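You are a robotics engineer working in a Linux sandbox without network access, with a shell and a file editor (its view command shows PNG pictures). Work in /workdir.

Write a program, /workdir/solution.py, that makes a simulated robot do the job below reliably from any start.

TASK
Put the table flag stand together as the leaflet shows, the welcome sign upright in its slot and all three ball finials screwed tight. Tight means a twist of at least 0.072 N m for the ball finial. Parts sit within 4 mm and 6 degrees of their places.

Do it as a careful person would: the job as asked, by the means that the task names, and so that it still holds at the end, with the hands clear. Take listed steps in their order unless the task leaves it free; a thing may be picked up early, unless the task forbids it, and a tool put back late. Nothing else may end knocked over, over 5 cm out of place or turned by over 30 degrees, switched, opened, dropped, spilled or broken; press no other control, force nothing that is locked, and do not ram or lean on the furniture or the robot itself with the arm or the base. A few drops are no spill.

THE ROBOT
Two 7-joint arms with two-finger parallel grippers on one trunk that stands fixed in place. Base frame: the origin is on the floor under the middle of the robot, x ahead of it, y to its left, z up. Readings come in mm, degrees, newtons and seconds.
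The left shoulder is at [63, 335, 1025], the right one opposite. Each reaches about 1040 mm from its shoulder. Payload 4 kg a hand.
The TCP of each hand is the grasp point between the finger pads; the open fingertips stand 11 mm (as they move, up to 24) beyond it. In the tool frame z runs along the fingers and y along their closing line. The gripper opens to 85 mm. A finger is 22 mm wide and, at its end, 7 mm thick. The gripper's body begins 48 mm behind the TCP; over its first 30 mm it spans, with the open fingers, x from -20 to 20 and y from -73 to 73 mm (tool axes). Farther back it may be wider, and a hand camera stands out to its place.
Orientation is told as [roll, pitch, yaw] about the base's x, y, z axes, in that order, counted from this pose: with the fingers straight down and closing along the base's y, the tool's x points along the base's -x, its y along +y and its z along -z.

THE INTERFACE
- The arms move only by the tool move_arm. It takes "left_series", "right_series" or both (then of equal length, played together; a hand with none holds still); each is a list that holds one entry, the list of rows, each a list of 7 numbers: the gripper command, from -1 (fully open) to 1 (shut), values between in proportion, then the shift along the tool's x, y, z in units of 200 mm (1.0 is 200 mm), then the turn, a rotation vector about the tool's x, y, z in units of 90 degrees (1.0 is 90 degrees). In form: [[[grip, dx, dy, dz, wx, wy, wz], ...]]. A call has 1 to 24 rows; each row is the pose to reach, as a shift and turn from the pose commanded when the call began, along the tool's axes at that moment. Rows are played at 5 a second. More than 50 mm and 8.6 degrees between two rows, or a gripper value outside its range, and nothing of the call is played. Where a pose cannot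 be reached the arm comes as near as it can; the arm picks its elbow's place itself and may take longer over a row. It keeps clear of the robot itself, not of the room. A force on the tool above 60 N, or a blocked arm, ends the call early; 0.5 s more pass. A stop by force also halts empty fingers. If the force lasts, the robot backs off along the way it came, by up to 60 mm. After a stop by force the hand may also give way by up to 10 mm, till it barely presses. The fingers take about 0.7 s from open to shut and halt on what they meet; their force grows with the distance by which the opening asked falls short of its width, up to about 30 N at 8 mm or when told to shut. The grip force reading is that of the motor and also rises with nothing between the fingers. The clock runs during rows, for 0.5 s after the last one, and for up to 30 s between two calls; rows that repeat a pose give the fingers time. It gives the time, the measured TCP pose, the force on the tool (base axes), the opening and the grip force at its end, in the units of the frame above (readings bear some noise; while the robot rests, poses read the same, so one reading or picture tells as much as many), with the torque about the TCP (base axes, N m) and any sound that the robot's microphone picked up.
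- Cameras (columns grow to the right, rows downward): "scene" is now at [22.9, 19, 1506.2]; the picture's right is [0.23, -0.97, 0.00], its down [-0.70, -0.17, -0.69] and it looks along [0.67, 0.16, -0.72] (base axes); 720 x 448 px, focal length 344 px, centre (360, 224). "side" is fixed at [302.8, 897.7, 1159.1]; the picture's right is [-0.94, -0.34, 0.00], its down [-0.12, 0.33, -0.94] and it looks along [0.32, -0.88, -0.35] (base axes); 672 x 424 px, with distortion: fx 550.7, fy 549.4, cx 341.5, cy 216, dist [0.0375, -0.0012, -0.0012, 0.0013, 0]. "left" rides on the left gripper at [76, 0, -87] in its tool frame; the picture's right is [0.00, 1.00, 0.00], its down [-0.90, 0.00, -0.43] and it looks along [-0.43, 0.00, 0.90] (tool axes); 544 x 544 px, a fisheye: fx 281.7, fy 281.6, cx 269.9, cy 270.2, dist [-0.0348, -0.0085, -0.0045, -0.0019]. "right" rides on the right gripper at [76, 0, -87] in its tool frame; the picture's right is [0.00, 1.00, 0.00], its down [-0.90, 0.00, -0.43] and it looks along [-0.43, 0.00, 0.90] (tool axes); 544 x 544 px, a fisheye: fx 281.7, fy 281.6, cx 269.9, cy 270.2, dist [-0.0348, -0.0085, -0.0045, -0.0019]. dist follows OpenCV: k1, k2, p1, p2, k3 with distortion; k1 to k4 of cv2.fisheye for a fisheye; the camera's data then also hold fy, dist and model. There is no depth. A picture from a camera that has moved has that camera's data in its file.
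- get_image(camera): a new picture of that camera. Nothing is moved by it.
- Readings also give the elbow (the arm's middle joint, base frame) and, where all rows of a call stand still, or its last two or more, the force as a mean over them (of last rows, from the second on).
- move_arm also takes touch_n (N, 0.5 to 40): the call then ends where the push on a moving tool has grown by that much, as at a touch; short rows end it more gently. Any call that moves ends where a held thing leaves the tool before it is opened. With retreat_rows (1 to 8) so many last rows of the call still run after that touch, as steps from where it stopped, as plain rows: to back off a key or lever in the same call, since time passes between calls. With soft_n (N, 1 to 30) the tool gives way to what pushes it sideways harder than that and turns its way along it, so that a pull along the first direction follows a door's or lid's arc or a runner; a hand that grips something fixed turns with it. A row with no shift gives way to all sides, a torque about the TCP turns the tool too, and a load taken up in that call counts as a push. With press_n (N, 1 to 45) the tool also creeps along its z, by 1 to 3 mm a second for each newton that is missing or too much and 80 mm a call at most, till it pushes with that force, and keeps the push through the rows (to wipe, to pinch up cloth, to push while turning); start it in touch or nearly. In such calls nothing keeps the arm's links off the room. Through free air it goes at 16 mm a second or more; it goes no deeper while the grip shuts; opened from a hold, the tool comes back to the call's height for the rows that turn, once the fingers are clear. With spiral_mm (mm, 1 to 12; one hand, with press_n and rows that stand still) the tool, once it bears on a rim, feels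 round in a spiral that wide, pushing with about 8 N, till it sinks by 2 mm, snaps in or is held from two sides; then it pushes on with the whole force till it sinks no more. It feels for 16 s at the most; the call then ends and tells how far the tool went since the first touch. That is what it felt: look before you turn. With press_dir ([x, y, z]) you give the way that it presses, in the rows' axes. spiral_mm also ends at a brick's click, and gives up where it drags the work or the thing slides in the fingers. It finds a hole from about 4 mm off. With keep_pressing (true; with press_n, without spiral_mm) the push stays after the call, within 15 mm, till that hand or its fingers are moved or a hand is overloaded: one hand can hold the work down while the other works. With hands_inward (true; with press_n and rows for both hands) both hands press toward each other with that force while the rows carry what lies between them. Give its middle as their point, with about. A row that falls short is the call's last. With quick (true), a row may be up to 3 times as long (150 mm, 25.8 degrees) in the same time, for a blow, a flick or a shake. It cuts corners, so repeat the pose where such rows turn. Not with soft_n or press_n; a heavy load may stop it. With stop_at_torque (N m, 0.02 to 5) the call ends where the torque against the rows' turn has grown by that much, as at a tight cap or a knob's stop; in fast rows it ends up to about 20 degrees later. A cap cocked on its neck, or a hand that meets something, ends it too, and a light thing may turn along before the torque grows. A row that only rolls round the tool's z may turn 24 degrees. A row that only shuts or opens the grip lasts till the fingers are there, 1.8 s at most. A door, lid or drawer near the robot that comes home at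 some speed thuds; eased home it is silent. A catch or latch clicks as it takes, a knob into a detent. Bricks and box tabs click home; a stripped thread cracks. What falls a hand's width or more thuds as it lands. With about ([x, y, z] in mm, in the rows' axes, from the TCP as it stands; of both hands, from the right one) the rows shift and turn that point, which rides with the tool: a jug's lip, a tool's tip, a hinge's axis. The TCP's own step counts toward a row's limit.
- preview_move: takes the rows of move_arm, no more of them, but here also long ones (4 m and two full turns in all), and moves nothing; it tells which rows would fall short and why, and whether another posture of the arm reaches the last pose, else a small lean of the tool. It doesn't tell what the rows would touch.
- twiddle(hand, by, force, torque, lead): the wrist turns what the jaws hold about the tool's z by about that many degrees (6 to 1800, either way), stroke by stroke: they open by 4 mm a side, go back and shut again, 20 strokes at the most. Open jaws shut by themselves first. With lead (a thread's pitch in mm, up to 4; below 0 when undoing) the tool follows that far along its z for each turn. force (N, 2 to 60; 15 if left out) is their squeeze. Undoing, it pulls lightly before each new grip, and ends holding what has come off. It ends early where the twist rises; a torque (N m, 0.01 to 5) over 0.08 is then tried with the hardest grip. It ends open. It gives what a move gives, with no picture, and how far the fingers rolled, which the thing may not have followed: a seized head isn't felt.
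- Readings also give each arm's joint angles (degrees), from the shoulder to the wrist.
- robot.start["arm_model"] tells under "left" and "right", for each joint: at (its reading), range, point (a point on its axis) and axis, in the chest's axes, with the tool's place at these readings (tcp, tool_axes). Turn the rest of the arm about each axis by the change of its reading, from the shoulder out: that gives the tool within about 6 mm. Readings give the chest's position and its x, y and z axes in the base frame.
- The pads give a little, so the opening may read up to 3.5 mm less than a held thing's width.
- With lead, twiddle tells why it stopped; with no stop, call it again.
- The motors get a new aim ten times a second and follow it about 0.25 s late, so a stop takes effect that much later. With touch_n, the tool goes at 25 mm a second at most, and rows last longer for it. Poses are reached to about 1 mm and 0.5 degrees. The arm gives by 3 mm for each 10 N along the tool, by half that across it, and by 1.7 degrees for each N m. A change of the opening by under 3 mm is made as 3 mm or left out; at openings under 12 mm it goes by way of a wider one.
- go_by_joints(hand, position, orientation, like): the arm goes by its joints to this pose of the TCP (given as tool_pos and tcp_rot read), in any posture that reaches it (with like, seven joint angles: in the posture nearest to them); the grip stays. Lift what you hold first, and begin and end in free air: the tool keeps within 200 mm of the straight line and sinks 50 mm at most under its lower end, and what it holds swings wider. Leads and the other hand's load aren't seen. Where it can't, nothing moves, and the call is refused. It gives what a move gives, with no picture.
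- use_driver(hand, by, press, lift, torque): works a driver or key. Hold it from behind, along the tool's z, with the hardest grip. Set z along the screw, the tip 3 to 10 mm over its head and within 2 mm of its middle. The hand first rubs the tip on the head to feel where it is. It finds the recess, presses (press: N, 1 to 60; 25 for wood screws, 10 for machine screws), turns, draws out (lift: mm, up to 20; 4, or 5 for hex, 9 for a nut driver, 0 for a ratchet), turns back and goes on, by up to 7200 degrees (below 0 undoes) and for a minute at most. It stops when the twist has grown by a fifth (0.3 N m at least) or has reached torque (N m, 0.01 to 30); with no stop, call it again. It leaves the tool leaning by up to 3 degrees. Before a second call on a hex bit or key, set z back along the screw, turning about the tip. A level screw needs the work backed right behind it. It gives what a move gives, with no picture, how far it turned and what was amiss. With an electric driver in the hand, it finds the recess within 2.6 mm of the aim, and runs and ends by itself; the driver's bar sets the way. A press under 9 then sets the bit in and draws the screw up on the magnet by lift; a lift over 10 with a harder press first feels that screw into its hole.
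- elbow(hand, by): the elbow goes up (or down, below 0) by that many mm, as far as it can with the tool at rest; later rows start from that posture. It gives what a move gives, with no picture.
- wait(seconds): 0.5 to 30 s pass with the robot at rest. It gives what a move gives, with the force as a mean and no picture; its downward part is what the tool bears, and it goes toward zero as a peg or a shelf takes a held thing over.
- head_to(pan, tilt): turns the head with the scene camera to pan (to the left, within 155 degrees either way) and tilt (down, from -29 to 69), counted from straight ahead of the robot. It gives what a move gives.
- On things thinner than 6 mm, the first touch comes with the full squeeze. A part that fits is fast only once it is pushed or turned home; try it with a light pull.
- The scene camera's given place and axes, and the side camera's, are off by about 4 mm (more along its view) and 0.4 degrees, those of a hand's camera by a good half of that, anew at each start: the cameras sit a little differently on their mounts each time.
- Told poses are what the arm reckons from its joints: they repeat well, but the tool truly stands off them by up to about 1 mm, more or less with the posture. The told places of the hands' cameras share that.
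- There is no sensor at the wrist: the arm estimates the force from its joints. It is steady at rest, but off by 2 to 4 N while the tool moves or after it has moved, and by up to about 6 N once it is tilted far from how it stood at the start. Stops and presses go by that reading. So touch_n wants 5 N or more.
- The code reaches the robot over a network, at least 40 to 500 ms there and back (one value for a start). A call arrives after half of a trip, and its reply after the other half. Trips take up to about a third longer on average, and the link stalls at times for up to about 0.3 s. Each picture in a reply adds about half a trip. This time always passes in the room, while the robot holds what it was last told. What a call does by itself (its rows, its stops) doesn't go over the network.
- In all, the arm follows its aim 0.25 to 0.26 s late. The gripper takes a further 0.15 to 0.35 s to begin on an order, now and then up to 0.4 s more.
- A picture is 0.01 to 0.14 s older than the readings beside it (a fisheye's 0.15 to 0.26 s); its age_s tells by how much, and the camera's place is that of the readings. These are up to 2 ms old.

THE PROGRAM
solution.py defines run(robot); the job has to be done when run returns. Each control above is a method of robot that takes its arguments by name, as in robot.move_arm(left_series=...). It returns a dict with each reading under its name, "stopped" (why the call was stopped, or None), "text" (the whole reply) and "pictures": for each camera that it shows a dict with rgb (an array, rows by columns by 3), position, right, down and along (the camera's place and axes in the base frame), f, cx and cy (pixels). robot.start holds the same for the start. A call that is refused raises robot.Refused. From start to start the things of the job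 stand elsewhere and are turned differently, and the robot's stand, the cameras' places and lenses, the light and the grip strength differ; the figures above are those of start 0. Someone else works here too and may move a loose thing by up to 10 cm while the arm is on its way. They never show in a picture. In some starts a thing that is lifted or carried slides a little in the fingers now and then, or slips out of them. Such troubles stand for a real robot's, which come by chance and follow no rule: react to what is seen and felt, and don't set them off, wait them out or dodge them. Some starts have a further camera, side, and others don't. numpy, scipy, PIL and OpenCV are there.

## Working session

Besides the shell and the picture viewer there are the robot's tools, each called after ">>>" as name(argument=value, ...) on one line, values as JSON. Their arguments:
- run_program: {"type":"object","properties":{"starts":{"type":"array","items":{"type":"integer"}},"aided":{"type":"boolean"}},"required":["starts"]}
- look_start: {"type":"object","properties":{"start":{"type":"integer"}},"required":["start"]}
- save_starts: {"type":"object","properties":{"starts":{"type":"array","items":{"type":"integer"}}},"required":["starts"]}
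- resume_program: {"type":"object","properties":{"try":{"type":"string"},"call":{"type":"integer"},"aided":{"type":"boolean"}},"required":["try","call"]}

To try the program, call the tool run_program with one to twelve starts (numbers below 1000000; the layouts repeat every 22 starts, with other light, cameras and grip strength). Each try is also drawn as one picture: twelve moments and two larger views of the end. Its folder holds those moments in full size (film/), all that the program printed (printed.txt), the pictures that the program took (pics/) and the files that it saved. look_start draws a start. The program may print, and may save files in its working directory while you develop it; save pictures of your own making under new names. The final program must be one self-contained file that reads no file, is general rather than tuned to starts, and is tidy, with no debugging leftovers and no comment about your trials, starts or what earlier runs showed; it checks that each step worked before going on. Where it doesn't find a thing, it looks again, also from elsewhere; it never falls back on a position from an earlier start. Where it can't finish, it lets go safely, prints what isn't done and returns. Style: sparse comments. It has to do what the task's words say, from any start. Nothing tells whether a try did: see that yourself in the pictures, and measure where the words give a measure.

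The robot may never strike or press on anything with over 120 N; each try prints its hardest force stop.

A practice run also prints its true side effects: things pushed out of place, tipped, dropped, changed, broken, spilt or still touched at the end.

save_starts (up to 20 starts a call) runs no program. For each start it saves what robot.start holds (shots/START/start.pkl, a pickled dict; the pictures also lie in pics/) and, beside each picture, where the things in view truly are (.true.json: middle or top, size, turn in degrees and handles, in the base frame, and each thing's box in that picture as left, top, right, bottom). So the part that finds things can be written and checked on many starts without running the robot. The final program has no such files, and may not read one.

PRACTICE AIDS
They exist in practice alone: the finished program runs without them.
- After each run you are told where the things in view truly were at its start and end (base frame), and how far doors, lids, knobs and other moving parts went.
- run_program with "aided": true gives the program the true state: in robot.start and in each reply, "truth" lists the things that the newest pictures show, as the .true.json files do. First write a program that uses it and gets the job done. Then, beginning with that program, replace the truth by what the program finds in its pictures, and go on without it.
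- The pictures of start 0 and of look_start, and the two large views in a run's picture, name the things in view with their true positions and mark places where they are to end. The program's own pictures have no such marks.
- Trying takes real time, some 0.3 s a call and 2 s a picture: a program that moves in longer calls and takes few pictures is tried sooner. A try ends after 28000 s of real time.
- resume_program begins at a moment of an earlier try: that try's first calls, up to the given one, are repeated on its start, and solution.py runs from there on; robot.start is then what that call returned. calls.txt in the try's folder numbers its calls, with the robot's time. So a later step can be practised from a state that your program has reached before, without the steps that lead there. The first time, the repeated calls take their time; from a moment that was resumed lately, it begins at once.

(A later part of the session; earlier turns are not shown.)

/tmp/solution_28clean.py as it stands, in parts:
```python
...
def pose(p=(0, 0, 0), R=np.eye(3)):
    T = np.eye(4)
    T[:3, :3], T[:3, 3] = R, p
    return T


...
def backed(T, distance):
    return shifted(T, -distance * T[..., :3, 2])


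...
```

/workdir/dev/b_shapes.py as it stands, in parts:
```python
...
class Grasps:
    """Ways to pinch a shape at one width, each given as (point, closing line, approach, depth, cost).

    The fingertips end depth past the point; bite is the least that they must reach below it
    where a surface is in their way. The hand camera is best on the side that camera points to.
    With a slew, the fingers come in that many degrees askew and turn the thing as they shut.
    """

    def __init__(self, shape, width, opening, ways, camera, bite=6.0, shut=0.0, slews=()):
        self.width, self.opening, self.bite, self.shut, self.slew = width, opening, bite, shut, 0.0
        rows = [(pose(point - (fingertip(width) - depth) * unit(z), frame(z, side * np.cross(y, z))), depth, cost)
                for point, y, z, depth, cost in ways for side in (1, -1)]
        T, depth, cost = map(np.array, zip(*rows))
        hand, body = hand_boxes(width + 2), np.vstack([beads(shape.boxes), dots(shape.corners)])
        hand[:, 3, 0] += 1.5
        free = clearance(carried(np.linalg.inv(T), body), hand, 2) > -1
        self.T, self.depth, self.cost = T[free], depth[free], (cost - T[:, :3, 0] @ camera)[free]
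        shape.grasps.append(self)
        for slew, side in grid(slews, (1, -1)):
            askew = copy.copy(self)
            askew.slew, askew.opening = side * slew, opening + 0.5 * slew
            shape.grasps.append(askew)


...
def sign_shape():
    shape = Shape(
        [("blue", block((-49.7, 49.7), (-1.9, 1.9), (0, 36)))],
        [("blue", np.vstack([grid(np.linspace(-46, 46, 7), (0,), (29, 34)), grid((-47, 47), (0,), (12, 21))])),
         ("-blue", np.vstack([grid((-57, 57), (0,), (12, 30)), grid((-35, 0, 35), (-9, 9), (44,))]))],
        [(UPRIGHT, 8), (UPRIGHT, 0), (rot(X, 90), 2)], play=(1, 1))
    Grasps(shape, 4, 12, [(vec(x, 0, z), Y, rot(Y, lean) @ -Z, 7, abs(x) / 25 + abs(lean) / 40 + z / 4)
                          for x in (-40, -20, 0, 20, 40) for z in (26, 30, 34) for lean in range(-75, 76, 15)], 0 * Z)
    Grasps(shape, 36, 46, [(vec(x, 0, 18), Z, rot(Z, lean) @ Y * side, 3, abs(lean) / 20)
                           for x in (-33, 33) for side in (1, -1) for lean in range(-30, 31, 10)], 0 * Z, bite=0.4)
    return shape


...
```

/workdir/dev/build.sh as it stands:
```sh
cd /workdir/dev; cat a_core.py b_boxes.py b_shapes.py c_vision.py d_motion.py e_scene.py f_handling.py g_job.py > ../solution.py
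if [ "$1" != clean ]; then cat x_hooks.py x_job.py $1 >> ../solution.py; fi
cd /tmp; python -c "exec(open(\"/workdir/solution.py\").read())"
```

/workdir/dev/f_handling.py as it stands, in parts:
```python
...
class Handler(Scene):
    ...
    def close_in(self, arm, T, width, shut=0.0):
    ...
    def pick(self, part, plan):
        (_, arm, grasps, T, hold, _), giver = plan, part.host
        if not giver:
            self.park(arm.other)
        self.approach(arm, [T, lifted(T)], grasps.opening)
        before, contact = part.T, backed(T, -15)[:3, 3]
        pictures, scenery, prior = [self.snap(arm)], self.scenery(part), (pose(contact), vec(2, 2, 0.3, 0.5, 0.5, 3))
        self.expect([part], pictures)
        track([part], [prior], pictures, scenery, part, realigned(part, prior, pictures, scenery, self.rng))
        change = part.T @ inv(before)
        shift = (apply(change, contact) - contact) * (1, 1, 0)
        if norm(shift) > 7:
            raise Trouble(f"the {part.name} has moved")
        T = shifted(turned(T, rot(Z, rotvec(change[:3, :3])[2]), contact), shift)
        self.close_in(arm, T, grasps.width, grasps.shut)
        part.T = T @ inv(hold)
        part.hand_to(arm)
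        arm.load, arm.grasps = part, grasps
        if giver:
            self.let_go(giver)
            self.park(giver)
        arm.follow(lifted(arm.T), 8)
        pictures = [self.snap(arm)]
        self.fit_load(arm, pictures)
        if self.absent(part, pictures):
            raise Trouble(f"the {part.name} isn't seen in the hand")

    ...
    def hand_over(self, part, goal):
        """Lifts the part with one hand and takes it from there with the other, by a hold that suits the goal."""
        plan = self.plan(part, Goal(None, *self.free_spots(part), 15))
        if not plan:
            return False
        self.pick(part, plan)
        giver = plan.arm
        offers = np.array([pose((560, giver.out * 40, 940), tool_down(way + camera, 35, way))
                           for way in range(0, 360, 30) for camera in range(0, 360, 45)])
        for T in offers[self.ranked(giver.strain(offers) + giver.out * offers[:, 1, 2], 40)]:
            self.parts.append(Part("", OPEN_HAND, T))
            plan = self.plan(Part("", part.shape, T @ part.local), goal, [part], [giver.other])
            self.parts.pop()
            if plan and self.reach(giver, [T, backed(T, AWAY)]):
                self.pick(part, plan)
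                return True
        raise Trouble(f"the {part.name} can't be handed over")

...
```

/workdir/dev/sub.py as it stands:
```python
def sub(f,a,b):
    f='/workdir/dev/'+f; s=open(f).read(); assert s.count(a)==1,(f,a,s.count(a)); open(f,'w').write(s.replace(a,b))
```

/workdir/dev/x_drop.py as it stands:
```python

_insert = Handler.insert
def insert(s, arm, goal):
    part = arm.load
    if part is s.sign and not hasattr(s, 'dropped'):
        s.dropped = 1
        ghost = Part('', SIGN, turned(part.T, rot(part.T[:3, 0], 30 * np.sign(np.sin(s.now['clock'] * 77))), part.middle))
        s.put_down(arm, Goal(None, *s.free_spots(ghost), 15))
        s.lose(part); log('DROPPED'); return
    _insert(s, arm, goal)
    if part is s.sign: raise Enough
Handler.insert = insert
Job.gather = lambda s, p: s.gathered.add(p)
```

```bash
cd /workdir; for s in 4 9; do echo == $s; sed -n '/DROPPED/,$p' runs/033_start$s/log.txt | grep -v -E "STEP|review|examine base|survey" | cut -c1-200; done
```

```text
== 4
   174 DROPPED
   288 examine welcome sign True p32 [547.   85.4 743. ] err [-1.   0.4  1. ] yaw -67/113 tilt 89/90
   288 hand_over welcome sign
   288 pick welcome sign right w36 slew 0 lean 1 [560.5  55.3 764.1]
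   314  close_in right open 35.9 off [-0.4  0.4  0.9] F [0.1, 0.3, -0.9] | f3 p33 welcom 65/103 d[ 1.3 -0.7 -0.2] err [ 0.4 -0.3  0.8] yaw -67/113 tilt 89/90
   318  fit_load f4 p34 welcom 48/80 d[-0.3  0.4 -1.5] err [-0.1  0.  -0.9] yaw -66/114 tilt 89/90
Could not put the sign in its slot: stopped (right hand): the held thing left the tool; the commanded pose is now the measured one
   332 lose welcome sign
   353 presence pink flag 0.01 [35, 36]
   417 examine pink flag True p40 [524.9  52.2 744.6] err [-0.1  0.2  0.6] yaw 87/87 tilt 90/90
   538 examine welcome sign True p54 [613.6  19.3 742.5] err [0.6 0.3 0.5] yaw -138/42 tilt 90/90
   538 hand_over welcome sign
   538 pick welcome sign left w36 slew 0 lean 0 [638.1  41.6 763.5]
   556  close_in left open 35.9 off [ 0.5  0.  -0. ] F [-0.3, 0.9, 1.5] | f5 p55 welcom 66/97 d[-1.6 -0.2 -0.1] err [-0.9  0.1  0.5] yaw -138/42 tilt 90/90
   560  fit_load f6 p56 welcom 52/75 d[-0.1 -0.2 -1.2] err [-0.7 -0.8 -1.1] yaw -138/42 tilt 90/90
   573 pick welcome sign right w4 slew 0 lean 57 [618.3   2.8 938.4]
   594  close_in right open 4.0 off [ 0.  -0.2 -0.1] F [1.5, 0.1, -0.5] | f7 p57 welcom 59/78 d[ 0.1 -2.  -0.1] err [ 1.1 -1.8  1.3] yaw -4/178 tilt 55/55
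   609  fit_load f8 p58 welcom 64/113 d[ 0.5  0.1 -0.3] err [ 1.4 -1.9  0.9] yaw -4/179 tilt 55/55
   609  hand_over True
   617  carry True lean 16
   639  fit_load f9 p59,60,61 base 374/530 270/355 280/349 d[-0.6  0.2  0.2] err [ 0.2 -0.2  0.2] yaw -94/-94 tilt 0/0; welcom 66/102 108/123 70/95 d[ 0.1  1.6 -2.5] err [-0.1  0.7  0. ] yaw -94/86 ti
Could not put the sign in its slot: the welcome sign can't be placed as it is held
   644 REFUSED go_by_joints it found no way there; nothing moved [ 958.2 -181.6 1190.1] [  5.8  45.8  -3.8  56.2  92.4  -3.9 -73.2] from [ 17.4  57.   11.1  40.6 116.9 -43.5 -91.9]
   648 REFUSED go_by_joints it found no way there; nothing moved [ 872.8 -346.6 1141.4] [ -1.6  35.9  -9.5  67.9  48.9  23.4 -38.4] from [  6.4  45.7  -2.5  56.3  90.   -4.3 -71.5]
   674  carry True lean 10
   692 examine welcome sign True p65 [550.9 -33.2 758.6] err [-0.1 -0.2  0.6] yaw -120/60 tilt 1/0
   692 pick welcome sign left w4 slew 0 lean 15 [552.6 -28.9 788. ]
   711  close_in left open 4.0 off [-0.1  0.6  0.2] F [2.6, 1.3, 1.8] | f10 p66 welcom 76/95 d[ 1.5 -0.6 -0. ] err [ 1.3 -0.8  0.6] yaw -120/60 tilt 1/0
   715  fit_load f11 p67 welcom 59/88 d[ 0.2 -0.3  0.1] err [ 0.6 -0.2  1. ] yaw -120/60 tilt 1/1
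   717  carry True lean 14
   740  fit_load f12 p68,69,70 base 296/442 265/399 268/352 d[ 0.3  0.2 -0.1] err [ 0.7 -0.3 -0.1] yaw -94/-94 tilt 0/0; welcom 60/74 97/118 102/121 d[ 0.2  0.1 -1.1] err [ 1.1 -0.1 -0.4] yaw -94/86 t
   747  fit_load f13 p71,72 base 316/464 258/330 d[-0.3  0.2 -0.1] err [ 0.4 -0.1 -0.1] yaw -94/-94 tilt 0/0; welcom 43/74 34/44 d[-0.3  0.  -0. ] err [ 0.4  0.2 -0.3] yaw -94/86 tilt 0/1
   747  offset [ 0.7 -0.2  0.4]
   756  offset [ 0.5 -0.1  0.2]
   756  confirm f14 p73,74 base 338/479 317/397 d[ 0.4  0.1 -0.2] err [ 0.9 -0.  -0.2] yaw -94/-94 tilt 0/0; welcom 72/87 60/72 d[ 0.6 -0.3 -0.4] err [ 0.4  0.2 -0.4] yaw -94/86 tilt 0/0
stopped early
cpu 53 pictures 74
== 9
   264 DROPPED
   372 examine welcome sign True p38 [548.2 -81.6 742.5] err [-0.8  0.4  0.5] yaw -138/42 tilt 91/90
   372 hand_over welcome sign
   372 pick welcome sign left w36 slew 0 lean 1 [ 523.6 -103.5  764.2]
   396  close_in left open 36.0 off [-0.1  0.3 -0.1] F [-0.2, -1.8, 1.9] | f5 p39 welcom 70/130 d[ 0.7  0.2 -0.1] err [-0.1  0.6  0.4] yaw -137/42 tilt 91/90
   399  fit_load f6 p40 welcom 92/145 d[-0.8 -0.7 -1.9] err [-0.9 -0.5 -1.5] yaw -137/42 tilt 91/90
Could not put the sign in its slot: stopped (left hand): the held thing left the tool; the commanded pose is now the measured one
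   405 lose welcome sign
   555 examine welcome sign True p55 [548.8 -99.4 741.8] err [-0.2 -0.4 -0.2] yaw 159/-21 tilt 90/90
   555 hand_over welcome sign
   555 pick welcome sign right w36 slew 0 lean 0 [518.  -87.3 763.7]
   570  close_in right open 36.0 off [0.  0.1 0. ] F [-0.4, 0.7, 2.1] | f7 p56 welcom 95/133 d[0.1 0.7 0. ] err [-0.1  0.3 -0.2] yaw 159/-21 tilt 90/90
   574  fit_load f8 p57 welcom 108/151 d[ 0.1 -0.  -0.5] err [-0.2 -0.2 -1.2] yaw 158/-22 tilt 91/90
   578 REFUSED go_by_joints it found no way there; nothing moved [ 739.7   53.9 1047.4] [  2.8  42.3 -28.5  83.1 -81.8  12.4  57.2] from [  -0.4   44.2  -39.    87.7 -107.7  -17.2   77.6]
   589 pick welcome sign left w4 slew 0 lean 56 [589.   16.4 936. ]
   607  close_in left open 4.0 off [ 0.3  0.5 -0.3] F [0.9, 0.2, 4.2] | f9 p58 welcom 28/51 d[ 1.8 -3.5  0.2] err [ 0.3 -3.3 -0.4] yaw -150/30 tilt 56/55
   618  fit_load f10 p59 welcom 49/66 d[-0.4 -0.2  0.1] err [ 0.3 -4.1 -0.8] yaw -151/30 tilt 56/56
   618  hand_over True
   621 REFUSED go_by_joints it found no way there; nothing moved [799.3 114.2 983.8] [  -5.6   48.9  -45.3   72.1 -118.7  -35.9   54.9] from [ -6.8  25.5 -26.8 103.1 -68.3  28.8  11.8]
   621 REFUSED go_by_joints it found no way there; nothing moved [ 767.7   54.3 1073.9] [ -6.   37.2 -35.7  87.5 -93.5  -3.3  33.2] from [ -6.8  25.5 -26.8 103.1 -68.3  28.8  11.8]
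   633  carry True lean 0
   653  fit_load f11 p60,61,62 base 257/376 280/394 282/394 d[ 0.  -0.7 -0.3] err [ 0.3 -1.  -0.3] yaw -90/-90 tilt 0/0; welcom 31/50 100/130 100/130 d[-0.1  1.8  2.6] err [ 0.9 -0.4 -0.3] yaw -90/90 
Could not put the sign in its slot: the welcome sign can't be placed as it is held
   693  carry True lean 10
   720 examine welcome sign True p66 [544.3 -78.8 757.1] err [-1.7  1.2 -0.9] yaw 150/-30 tilt 1/0
   720 pick welcome sign left w4 slew 0 lean 1 [544.1 -79.2 783.1]
   739  close_in left open 4.0 off [ 0.5 -0.   0.2] F [0.1, -0.9, 0.6] | f12 p67 welcom 70/100 d[ 0.1 -1.2 -0. ] err [-1.6  0.  -0.9] yaw 150/-30 tilt 1/0
   742  fit_load f13 p68 welcom 54/88 d[0.2 0.1 0. ] err [-1.1 -0.4 -1.3] yaw 150/-30 tilt 2/1
   752  carry True lean 1
   772  fit_load f14 p69,70,71 base 321/484 252/329 230/312 d[ 1.2 -1.1 -0.4] err [ 0.2 -1.  -0.4] yaw -90/-90 tilt 0/0; welcom 31/51 75/82 60/79 d[0.2 1.4 0. ] err [ 0.6 -0.3 -0.2] yaw -90/90 tilt 2/
   774  carry False lean 1
   777  fit_load f15 p72,73 base 334/495 240/312 d[-0.   0.2 -0.6] err [ 0.2 -0.8 -0.6] yaw -90/-90 tilt 0/0; welcom 36/56 67/81 d[-0.2  0.3 -0.2] err [-0.2 -0.7 -0.9] yaw -90/90 tilt 1/1
   785  fit_load f16 p74,75 base 332/491 238/318 d[ 0.2 -0.4 -0.5] err [ 0.4 -1.2 -0.5] yaw -90/-90 tilt 0/0; welcom 31/66 28/37 d[-0.1 -0.7  0.1] err [ 0.4 -1.1 -0.7] yaw -90/90 tilt 1/0
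   785  offset [ 0.6 -0.1  1.1]
   793  offset [0.3 0.  0.2]
   793  confirm f17 p76,77 base 362/521 272/360 d[-0.   0.4 -0.7] err [ 0.4 -0.7 -0.7] yaw -90/-90 tilt 0/0; welcom 58/86 30/48 d[-0.2  0.6 -0.7] err [ 0.5 -0.5 -0.7] yaw -90/90 tilt 0/0
stopped early
cpu 57 pictures 77
```

```bash
cd /workdir/dev; export OMP_NUM_THREADS=1; cat > /tmp/e.py <<'E'
import sys; sys.path.insert(0,'/workdir/dev')
from sub import sub
sub('b_shapes.py','for z in (26, 30, 34) for lean','for z in (30, 34) for lean')
sub('b_shapes.py','''for lean in range(-30, 31, 10)], 0 * Z, bite=0.4)''','''for lean in range(-30, 31, 10)],
           0 * Z, bite=0.4, sink=2)''')
sub('b_shapes.py','''    where a surface is in their way. The hand''','''    where a surface is in their way, and sink takes them on into touch with it. The hand''')
sub('b_shapes.py','''bite=6.0, shut=0.0, slews=()):
        self.width, self.opening, self.bite, self.shut, self.slew = width, opening, bite, shut, 0.0''','''bite=6.0, sink=0.0, shut=0.0, slews=()):
        self.width, self.opening, self.bite, self.sink, self.shut, self.slew = width, opening, bite, sink, shut, 0.0''')
sub('b_shapes.py',''' The hand camera is best on the side that camera points to.
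    With a slew, the fingers come in that many degrees askew and turn the thing as they shut.''',''' The hand camera is best on
    the side that camera points to. With a slew, the fingers come in that many degrees askew and turn the
    thing as they shut.''')
sub('f_handling.py','self.close_in(arm, T, grasps.width, grasps.shut)','self.close_in(arm, backed(T, -grasps.sink), grasps.width, grasps.shut)')
E
python /tmp/e.py; (python tplan.py 'range(11)' > /tmp/p1.out 2>&1 &); python tplan.py 'range(11,22)' > /tmp/p2.out 2>&1; sleep 20; cut -c1-200 /tmp/p1.out /tmp/p2.out; cat /tmp/s3.out; sh build.sh x_drop.py
```

```text
0 True 13s x752 we:l4/15 sh:l12/45 sh:r12/45 ta:l12/45 wh:r55/40@30 pi:l2/30@45 re:r14/20@45 ba:l18/28 [l32/120] ba:l18/28 [l25/120] ba:l18/13 [l18/120]
1 True 27s x738 we:l4/15 sh:r12/45 sh:r12/45 ta:l12/45 wh:r2/45@0 pi:r2/45@-60 t105 re:r2/30@-30 t37 t37 ba:r18/28 [r32/120] ba:l18/28 [l32/120] ba:r18/2 [l18/120]
2 True 15s x742 ba:r18/28>aside we:l4/15 sh:r12/45 sh:r12/45 ta:l12/45 wh:l2/30@45 pi:l2/30@45 re:r2/45@75 ba:r18/13 [l40/120] ba:l18/2 [l32/120] ba:l18/28 [l18/150]
3 True 15s x737 ba:l18/2>aside we:l4/15 sh:r12/45 sh:l12/45 ta:l12/45 wh:l2/30@45 pi:l2/30@45 re:l2/30@45 ba:r18/28 [r32/120] ba:l18/28 [l32/120] ba:l18/28 [l18/120]
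4 True 18s x739 wh:r14/21>aside ba:l18/17>aside we:l4/15 sh:r12/45 sh:r12/45 ta:l12/45 wh:r55/5@75 pi:l2/30@45 re:l2/30@45 ba:l18/28 [r32/120] ba:l18/28 [l32/120] ba:l18/13 [l18/120]
5 True 19s x714 re:l2/45>aside we:l4/15 sh:r12/45 sh:r12/45 ta:l12/45 wh:l2/30@45 pi:l2/30@45 re:r2/45@-15 t60 ba:l18/28 [l32/120] ba:l18/28 [l25/120] ba:l18/28 [l18/150]
6 True 16s x718 ba:l18/28>aside we:l4/15 sh:r12/45 sh:r12/45 ta:l12/45 wh:l2/45@45 pi:r14/15@45 re:r2/45@-15 t60 ba:r18/28 [l25/120] ba:l18/28 [l18/120] ba:l18/28 [l18/150]
7 True 15s x712 we:l4/15 sh:l12/45 sh:l12/45 ta:l12/45 wh:l2/15@45 pi:r2/60s-30TAIL@-45 t90 re:l2/30@45 ba:l18/28 [l18/120] ba:l18/13 [l18/150] ba:l18/28 [l18/150]
8 True 14s x753 we:r4/30 sh:r12/45 sh:l12/45 ta:l12/45 wh:l2/30@60 pi:r2/45@-60 t105 re:l2/32@45 ba:r18/28 [r32/120] ba:l18/28 [l40/120] ba:l18/28 [l25/120]
9 True 30s x726 pi:l14/28>aside we:l4/15 sh:r12/45 sh:r12/45 ta:l12/45 wh:r2/30@-15 pi:r14/31@45 re:l2/30@45 ba:l18/28 [l32/120] ba:l18/13 [l25/120] ba:l18/13 [l18/150]
11 True 15s x749 ba:l18/28>aside we:l4/15 sh:r12/45 sh:l12/45 ta:l12/45 wh:r55/5@60 pi:l2/30@45 re:r2/45@-30 t37 t37 ba:l18/28 [r40/120] ba:l18/13 [l32/120] ba:l18/28 [l18/120]
12 True 15s x706 ba:l18/28s15>aside we:r4/30 sh:l12/45 sh:r12/45 ta:l12/45 wh:r2/30@45 pi:r2/15@45 re:l14/15@45 ba:r18/28 [l18/150] ba:r18/28 [r25/120] ba:r18/28 [r18/150]
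13 True 16s x738 we:l4/30 sh:l12/45 sh:r12/45 ta:r12/45 wh:r2/30@45 pi:r2/30@-60 t-105 re:r2/30@45 ba:r18/28 [l18/150] ba:l18/28 [l32/120] ba:r18/28 [r25/120]
14 True 16s x708 ba:l18/28>aside we:r4/15 sh:r12/45 sh:l12/45 ta:l12/45 wh:r2/30@60 pi:l2/15@45 re:r2/30@-15 t60 ba:l18/28 [r25/120] ba:l18/13 [l25/120] ba:l18/28 [l18/150]
15 True 13s x745 we:l4/15 sh:l12/45 sh:l12/45 ta:l12/45 wh:r55/5@30 pi:r14/36@45 re:l55/15@45 ba:l18/28 [l32/120] ba:l18/28 [l25/120] ba:l18/28 [l18/150]
16 True 18s x707 ba:l18/17>aside we:r4/15 sh:r12/45 sh:l12/45 ta:l12/45 wh:r55/0@45 pi:r14/60>aside pi:l2/15@-45 t90 re:l2/30@45 ba:l18/13 [r18/120] ba:l18/28 [l32/120] ba:l18/28 [l18/150]
17 True 14s x720 ba:l18/28>aside ba:r18/32>aside we:l4/15 sh:r12/45 sh:l12/45 ta:l12/45 wh:r2/30@75 pi:l2/15@45 re:r55/5@30 ba:l18/28 [l25/120] ba:r18/28 [l25/120] ba:l18/28 [l18/150]
18 True 17s x747 wh:l14/33>aside we:l4/15 sh:r12/45 sh:r12/45 ta:l12/45 wh:r55/5@30 pi:r14/75@60 re:l2/30@45 ba:r18/28 [l32/120] ba:l18/13 [l25/120] ba:l18/2 [l18/120]
19 True 16s x728 re:r55/20>aside ba:l18/2>aside we:l4/15 sh:l12/45 sh:l12/45 ta:l12/45 wh:l2/30@45 pi:l2/30@60 re:l55/10@30 ba:l18/28 [l18/150] ba:l18/17 [l18/150] ba:l18/28 [l18/120]
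20 True 16s x719 ba:l18/2>aside we:l4/15 sh:r12/45 sh:r12/45 ta:l12/45 wh:l2/30@45 pi:l2/30@45 re:l2/30@45 ba:l18/13 [r25/120] ba:l18/43 [l32/120] ba:l18/13 [l18/120]
21 True 14s x733 ba:l18/17s-15>aside we:r4/60 sh:r12/45 sh:r12/45 ta:l12/45 wh:r14/21@30 pi:r2/30@45 re:r55/10@30 ba:l18/28 [l18/150] ba:l18/2 [l18/120] ba:r18/13 [r18/120]
SIM: fell welcome sign 55.458622858788885
SIM: dropped
191 Could not put the sign in its slot: the held thing left the tool
SIM: fell welcome sign 6.190400556905502
427 Could not put the sign in its slot: the welcome sign isn't seen in its place
SIM: fell welcome sign 6.021084586631673
672 Could not put the sign in its slot: the welcome sign isn't seen in its place
2770 The flag stand is together.
2770 cpu 224 pictures 308
3 end [('ball ', 'short', 120), ('ball ', 'short', 120), ('ball ', 'tall ', 120), ('pink ', 'short', -0.2), ('red f', 'tall ', 0.0), ('short', 'base'), ('short', 'base'), ('tall ', 'base'), ('welco', 'base'), ('white', 'short', -0.0)]
```

>>> run_program(starts=[0,2,4,9], aided=true)

```text
start 0: the program ran to its end; ended at 2940 s after 1296 calls; force stops 0; side effects: flags sign on the floor; picture: runs/034_start0/film.png
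truly, at the start (base frame, mm): flag stand base middle [752.0, 181.0, 755.0], turned -94.0 degrees; short mast middle [585.0, 360.0, 816.0], turned 0.0 degrees; pink flag middle [557.0, 260.0, 767.0], turned 175.0 degrees; tall mast middle [725.0, 360.0, 833.0], turned 0.0 degrees; red flag middle [637.0, -78.0, 755.0], turned 66.0 degrees; short mast middle [655.0, 360.0, 816.0], turned 0.0 degrees; white flag middle [782.0, 5.0, 767.0], turned -96.0 degrees; welcome sign middle [628.0, 130.0, 766.0], turned -122.0 degrees; ball finial middle [532.0, 214.0, 749.0], turned -94.0 degrees; ball finial middle [636.0, 435.0, 749.0], turned -5.0 degrees; ball finial middle [544.0, 155.0, 749.0], turned -127.0 degrees; mast holder middle [655.0, 360.0, 754.0], turned -90.0 degrees; flag holder middle [694.0, -45.0, 761.0], turned -96.0 degrees; sign holder middle [628.0, 130.0, 748.0], turned -122.0 degrees
truly, at the end (base frame, mm): flag stand base middle [752.0, 181.0, 755.0], turned -94.0 degrees; short mast middle [585.0, 360.0, 816.0], turned 0.0 degrees; pink flag middle [557.0, 260.0, 767.0], turned 175.0 degrees; tall mast middle [725.0, 360.0, 833.0], turned 0.0 degrees; red flag middle [637.0, -78.0, 755.0], turned 66.0 degrees; short mast middle [655.0, 360.0, 816.0], turned 0.0 degrees; white flag middle [782.0, 5.0, 767.0], turned -96.0 degrees; welcome sign middle [390.0, 225.0, 2.0], turned -19.0 degrees; ball finial middle [532.0, 214.0, 749.0], turned -94.0 degrees; ball finial middle [636.0, 435.0, 749.0], turned -5.0 degrees; ball finial middle [544.0, 155.0, 749.0], turned -127.0 degrees; mast holder middle [655.0, 360.0, 754.0], turned -90.0 degrees
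297 Could not put the sign in its slot: stopped (left hand): the held thing left the tool; the commanded pose is now the measured one
672 Could not put the sign in its slot: the welcome sign isn't to be found
1098 Could not put the sign in its slot: the welcome sign isn't to be found
1684 Could not put the sign in its slot: the welcome sign isn't to be found
2120 Could not put the sign in its slot: the welcome sign isn't to be found
2524 Could not put the sign in its slot: the welcome sign isn't to be found
2934 Could not put the sign in its slot: the welcome sign isn't to be found
2940 Not done: the welcome sign isn't mounted; the tall mast isn't mounted; the short mast isn't mounted; the short mast isn't mounted; the pink flag isn't mounted; the red flag isn't mounted; the white flag isn't mounted; the ball finial isn't mounted; the ball finial isn't mounted; the ball finial isn't mounted; a finial isn't tight; a finial isn't tight; a finial isn't tight
2940 cpu 268 pictures 336

start 2: the program ran to its end; ended at 399 s after 194 calls; force stops 0; side effects: none; picture: runs/034_start2/film.png
truly, at the start (base frame, mm): flag stand base middle [742.0, 93.0, 755.0], turned -82.0 degrees; short mast middle [551.0, 339.0, 816.0], turned 0.0 degrees; pink flag middle [734.0, -124.0, 781.0], turned -19.0 degrees; tall mast middle [691.0, 338.0, 833.0], turned 0.0 degrees; red flag middle [659.0, 25.0, 767.0], turned 94.0 degrees; short mast middle [621.0, 339.0, 816.0], turned 0.0 degrees; white flag middle [606.0, -198.0, 767.0], turned 4.0 degrees; welcome sign middle [617.0, 114.0, 766.0], turned -83.0 degrees; ball finial middle [533.0, 108.0, 749.0], turned 148.0 degrees; ball finial middle [810.0, -78.0, 749.0], turned 57.0 degrees; ball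 finial middle [674.0, 249.0, 749.0], turned 93.0 degrees; flag holder middle [655.0, -113.0, 761.0], turned -90.0 degrees; sign holder middle [617.0, 114.0, 748.0], turned -83.0 degrees; mast holder middle [621.0, 339.0, 754.0], turned -90.0 degrees
truly, at the end (base frame, mm): flag stand base middle [742.0, 93.0, 755.0], turned -82.0 degrees; short mast middle [551.0, 339.0, 816.0], turned 0.0 degrees; pink flag middle [734.0, -124.0, 781.0], turned -19.0 degrees; tall mast middle [691.0, 338.0, 833.0], turned 0.0 degrees; red flag middle [659.0, 25.0, 767.0], turned 94.0 degrees; short mast middle [621.0, 339.0, 816.0], turned 0.0 degrees; white flag middle [606.0, -198.0, 767.0], turned 4.0 degrees; welcome sign middle [717.0, 90.0, 766.0], turned -82.0 degrees; ball finial middle [533.0, 108.0, 749.0], turned 148.0 degrees; ball finial middle [810.0, -78.0, 749.0], turned 57.0 degrees; ball finial middle [674.0, 249.0, 749.0], turned 93.0 degrees; sign holder middle [617.0, 114.0, 748.0], turned -83.0 degrees; mast holder middle [621.0, 339.0, 754.0], turned -90.0 degrees; flag holder middle [655.0, -113.0, 761.0], turned -90.0 degrees; leaflet middle [979.0, 139.0, 873.0], turned -93.0 degrees
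398 stopped early
398 cpu 33 pictures 47

start 4: the program ran to its end; ended at 402 s after 185 calls; force stops 0; side effects: none; picture: runs/034_start4/film.png
truly, at the start (base frame, mm): flag stand base middle [739.0, 78.0, 755.0], turned -94.0 degrees; short mast middle [576.0, 373.0, 816.0], turned -15.0 degrees; pink flag middle [544.0, -4.0, 767.0], turned -7.0 degrees; tall mast middle [711.0, 337.0, 833.0], turned -15.0 degrees; red flag middle [537.0, 179.0, 767.0], turned 11.0 degrees; short mast middle [644.0, 355.0, 816.0], turned -15.0 degrees; white flag middle [779.0, -168.0, 744.0], turned -77.0 degrees; welcome sign middle [652.0, 144.0, 766.0], turned -94.0 degrees; ball finial middle [630.0, -6.0, 749.0], turned -6.0 degrees; ball finial middle [739.0, 262.0, 749.0], turned -140.0 degrees; ball finial middle [541.0, 248.0, 749.0], turned -159.0 degrees; mast holder middle [644.0, 355.0, 754.0], turned -105.0 degrees; sign holder middle [652.0, 144.0, 748.0], turned -94.0 degrees; flag holder middle [639.0, -138.0, 761.0], turned -83.0 degrees
truly, at the end (base frame, mm): flag stand base middle [739.0, 78.0, 755.0], turned -94.0 degrees; short mast middle [576.0, 373.0, 816.0], turned -15.0 degrees; pink flag middle [544.0, -4.0, 767.0], turned -7.0 degrees; tall mast middle [711.0, 337.0, 833.0], turned -15.0 degrees; red flag middle [537.0, 179.0, 767.0], turned 11.0 degrees; short mast middle [644.0, 355.0, 816.0], turned -15.0 degrees; white flag middle [779.0, -168.0, 744.0], turned -77.0 degrees; welcome sign middle [715.0, 79.0, 766.0], turned 87.0 degrees; ball finial middle [630.0, -6.0, 749.0], turned -6.0 degrees; ball finial middle [739.0, 262.0, 749.0], turned -140.0 degrees; ball finial middle [541.0, 248.0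, 749.0], turned -159.0 degrees; sign holder middle [650.0, 145.0, 748.0], turned -94.0 degrees; flag holder middle [639.0, -138.0, 761.0], turned -83.0 degrees; leaflet middle [969.0, 127.0, 873.0], turned -86.0 degrees; mast holder middle [644.0, 355.0, 754.0], turned -105.0 degrees
402 stopped early
402 cpu 32 pictures 43

start 9: the program ran to its end; ended at 590 s after 276 calls; force stops 0; side effects: none; picture: runs/034_start9/film.png
truly, at the start (base frame, mm): flag stand base middle [726.0, 119.0, 755.0], turned -90.0 degrees; short mast middle [546.0, 301.0, 816.0], turned -2.0 degrees; pink flag middle [669.0, 102.0, 755.0], turned 104.0 degrees; tall mast middle [686.0, 297.0, 833.0], turned -2.0 degrees; red flag middle [642.0, -165.0, 781.0], turned -90.0 degrees; short mast middle [616.0, 299.0, 816.0], turned -2.0 degrees; white flag middle [593.0, -15.0, 767.0], turned -173.0 degrees; welcome sign middle [615.0, 107.0, 766.0], turned -78.0 degrees; ball finial middle [569.0, 220.0, 749.0], turned -126.0 degrees; ball finial middle [544.0, 374.0, 749.0], turned 14.0 degrees; ball finial middle [520.0, 187.0, 749.0], turned -72.0 degrees; flag holder middle [698.0, -136.0, 761.0], turned -102.0 degrees; mast holder middle [616.0, 299.0, 754.0], turned -92.0 degrees; sign holder middle [615.0, 107.0, 748.0], turned -78.0 degrees
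truly, at the end (base frame, mm): flag stand base middle [726.0, 119.0, 755.0], turned -90.0 degrees; short mast middle [546.0, 301.0, 816.0], turned -2.0 degrees; pink flag middle [550.0, 52.0, 744.0], turned 15.0 degrees; tall mast middle [686.0, 297.0, 833.0], turned -2.0 degrees; red flag middle [642.0, -165.0, 781.0], turned -90.0 degrees; short mast middle [616.0, 299.0, 816.0], turned -2.0 degrees; white flag middle [593.0, -15.0, 767.0], turned -173.0 degrees; welcome sign middle [702.0, 119.0, 766.0], turned -90.0 degrees; ball finial middle [569.0, 220.0, 749.0], turned -126.0 degrees; ball finial middle [544.0, 374.0, 749.0], turned 14.0 degrees; ball finial middle [520.0, 187.0, 749.0], turned -72.0 degrees; sign holder middle [613.0, 107.0, 748.0], turned -77.0 degrees; mast holder middle [616.0, 299.0, 754.0], turned -92.0 degrees; flag holder middle [698.0, -136.0, 761.0], turned -102.0 degrees; leaflet middle [969.0, 113.0, 873.0], turned -89.0 degrees
432 Could not put the sign in its slot: the welcome sign can't be placed as it is held
590 stopped early
590 cpu 38 pictures 58
```

```bash
cd /workdir; for s in 0 9; do echo == $s; sed -n '/DROPPED/,$p' runs/034_start$s/log.txt | grep -v -E "STEP|review|examine base|survey" | cut -c1-230 | head -16; done; grep -n -E " 2[89][0-9]\.[0-9] s" runs/034_start0/calls.txt; tail -1 /tmp/p1.out | cut -c1-100; ls runs/034_start0/film
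```

```text
== 0
   155 DROPPED
   268 examine welcome sign True p32 [548.   44.7 742.2] err [0.  0.7 0.2] yaw -93/-93 tilt 92/90
   268 hand_over welcome sign
   268 pick welcome sign left w36 slew 0 lean 2 [545.2  11.7 764.7]
   290  close_in left open 35.6 off [0.4 0.3 1.2] F [-0.7, 0.2, 2.5] | f3 p33 welcom 54/101 d[ 0.6  0.1 -0.1] err [0.6 0.8 0.2] yaw -94/-93 tilt 92/90
   293  fit_load f4 p34 welcom 54/76 d[ 1.4  1.4 -1.3] err [ 0.4  1.5 -1.4] yaw -93/-93 tilt 89/90
Could not put the sign in its slot: stopped (left hand): the held thing left the tool; the commanded pose is now the measured one
   297 lose welcome sign
   421 examine welcome sign False p50 [745.4  10.1 755.7] err [ 355.4 -214.9  753.7] yaw 171/-19 tilt 3/90
   545 examine welcome sign False p64 [742.2   6.5 755.9] err [ 352.2 -218.5  753.9] yaw -6/-19 tilt 0/90
   672 examine welcome sign False p78 [742.1   7.9 756.4] err [ 352.1 -217.1  754.4] yaw -6/-19 tilt 2/90
Could not put the sign in its slot: the welcome sign isn't to be found
   814 examine welcome sign False p94 [742.9  12.1 757.2] err [ 352.9 -212.9  755.2] yaw -12/-19 tilt 1/90
   840 examine welcome sign False p96 [745.2  -4.6 755.8] err [ 355.2 -229.6  753.8] yaw 10/-19 tilt 1/90
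   960 examine welcome sign False p110 [743.4   7.1 757.6] err [ 353.4 -217.9  755.6] yaw -4/-19 tilt 2/90
  1079 examine welcome sign False p124 [744.   -3.7 757.1] err [ 354.  -228.7  755.1] yaw -172/-19 tilt 4/90
== 9
   248 DROPPED
   364 examine welcome sign True p37 [546.  -86.1 742.1] err [-1.  -0.1  0.1] yaw -136/-136 tilt 92/90
   364 hand_over welcome sign
   364 pick welcome sign left w36 slew 0 lean 2 [ 521.8 -108.4  764.4]
   395  close_in left open 36.0 off [-0.3  0.1  1.2] F [-0.7, -0.7, 3.8] | f5 p38 welcom 69/101 d[-0.5 -0.1 -0.4] err [-1.5 -0.2 -0.3] yaw -136/-136 tilt 91/90
   398  fit_load f6 p39 welcom 39/66 d[ 0.2  0.3 -1. ] err [-0.6 -0.4 -1. ] yaw -136/-137 tilt 90/90
   409 pick welcome sign right w4 slew 0 lean 58 [495.6   4.3 937. ]
   422  close_in right open 4.0 off [-0.2  0.  -0. ] F [2.6, 1.5, -2.0] | f7 p40 welcom 39/55 d[-2.   2.9 -0. ] err [-2.2  1.9 -0.8] yaw -1/0 tilt 54/53
   432  fit_load f8 p41 welcom 94/141 d[ 0.6 -0.9  0.3] err [-1.6  0.9 -0.2] yaw -1/0 tilt 53/54
   432  hand_over True
Could not put the sign in its slot: the welcome sign can't be placed as it is held
   461  carry True lean 10
   512 examine welcome sign True p47 [ 549.9 -204.1  758.2] err [-1.1 -0.1  0.2] yaw -120/60 tilt 0/0
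   512 pick welcome sign right w4 slew 0 lean 30 [ 554.5 -196.3  785.8]
   529  close_in right open 4.0 off [ 0.7  0.7 -0.4] F [-2.1, 1.8, 0.7] | f9 p48 welcom 68/78 d[ 0.4 -0.6 -0. ] err [-0.8 -0.7  0.2] yaw -120/60 tilt 0/0
   532  fit_load f10 p49 welcom 72/91 d[-2.2 -3.1 -3.9] err [-2.7 -3.7 -3.2] yaw -121/60 tilt 2/0
128:128 281.5 s go_by_joints
129:129 283.1 s go_by_joints
130:130 284.2 s wait
131:131 284.3 s get_image
132:132 285.4 s move_arm
133:133 288.4 s move_arm
134:134 290.1 s move_arm
135:135 291.9 s move_arm
136:136 293.1 s wait
137:137 293.2 s get_image
138:138 297.2 s go_by_joints
139:139 298.7 s move_arm
10 True 15s x737 ba:r18/17>aside ba:l18/28>aside we:l4/30 sh:r12/45 sh:r12/45 ta:l12/45 wh:l2/15@45 
00_0s.png
01_54s.png
02_155s.png
03_260s.png
04_407s.png
05_627s.png
06_991s.png
07_1222s.png
08_1502s.png
09_1861s.png
10_2546s.png
11_2940s.png
```

```bash
cd /workdir/dev; export OMP_NUM_THREADS=1; python - <<'E'
from sub import sub
sub('f_handling.py','pose((560, giver.out * 40, 940), tool_down','pose((630, giver.out * 40, 920), tool_down')
E
sh build.sh
```

```text
(no output)
```

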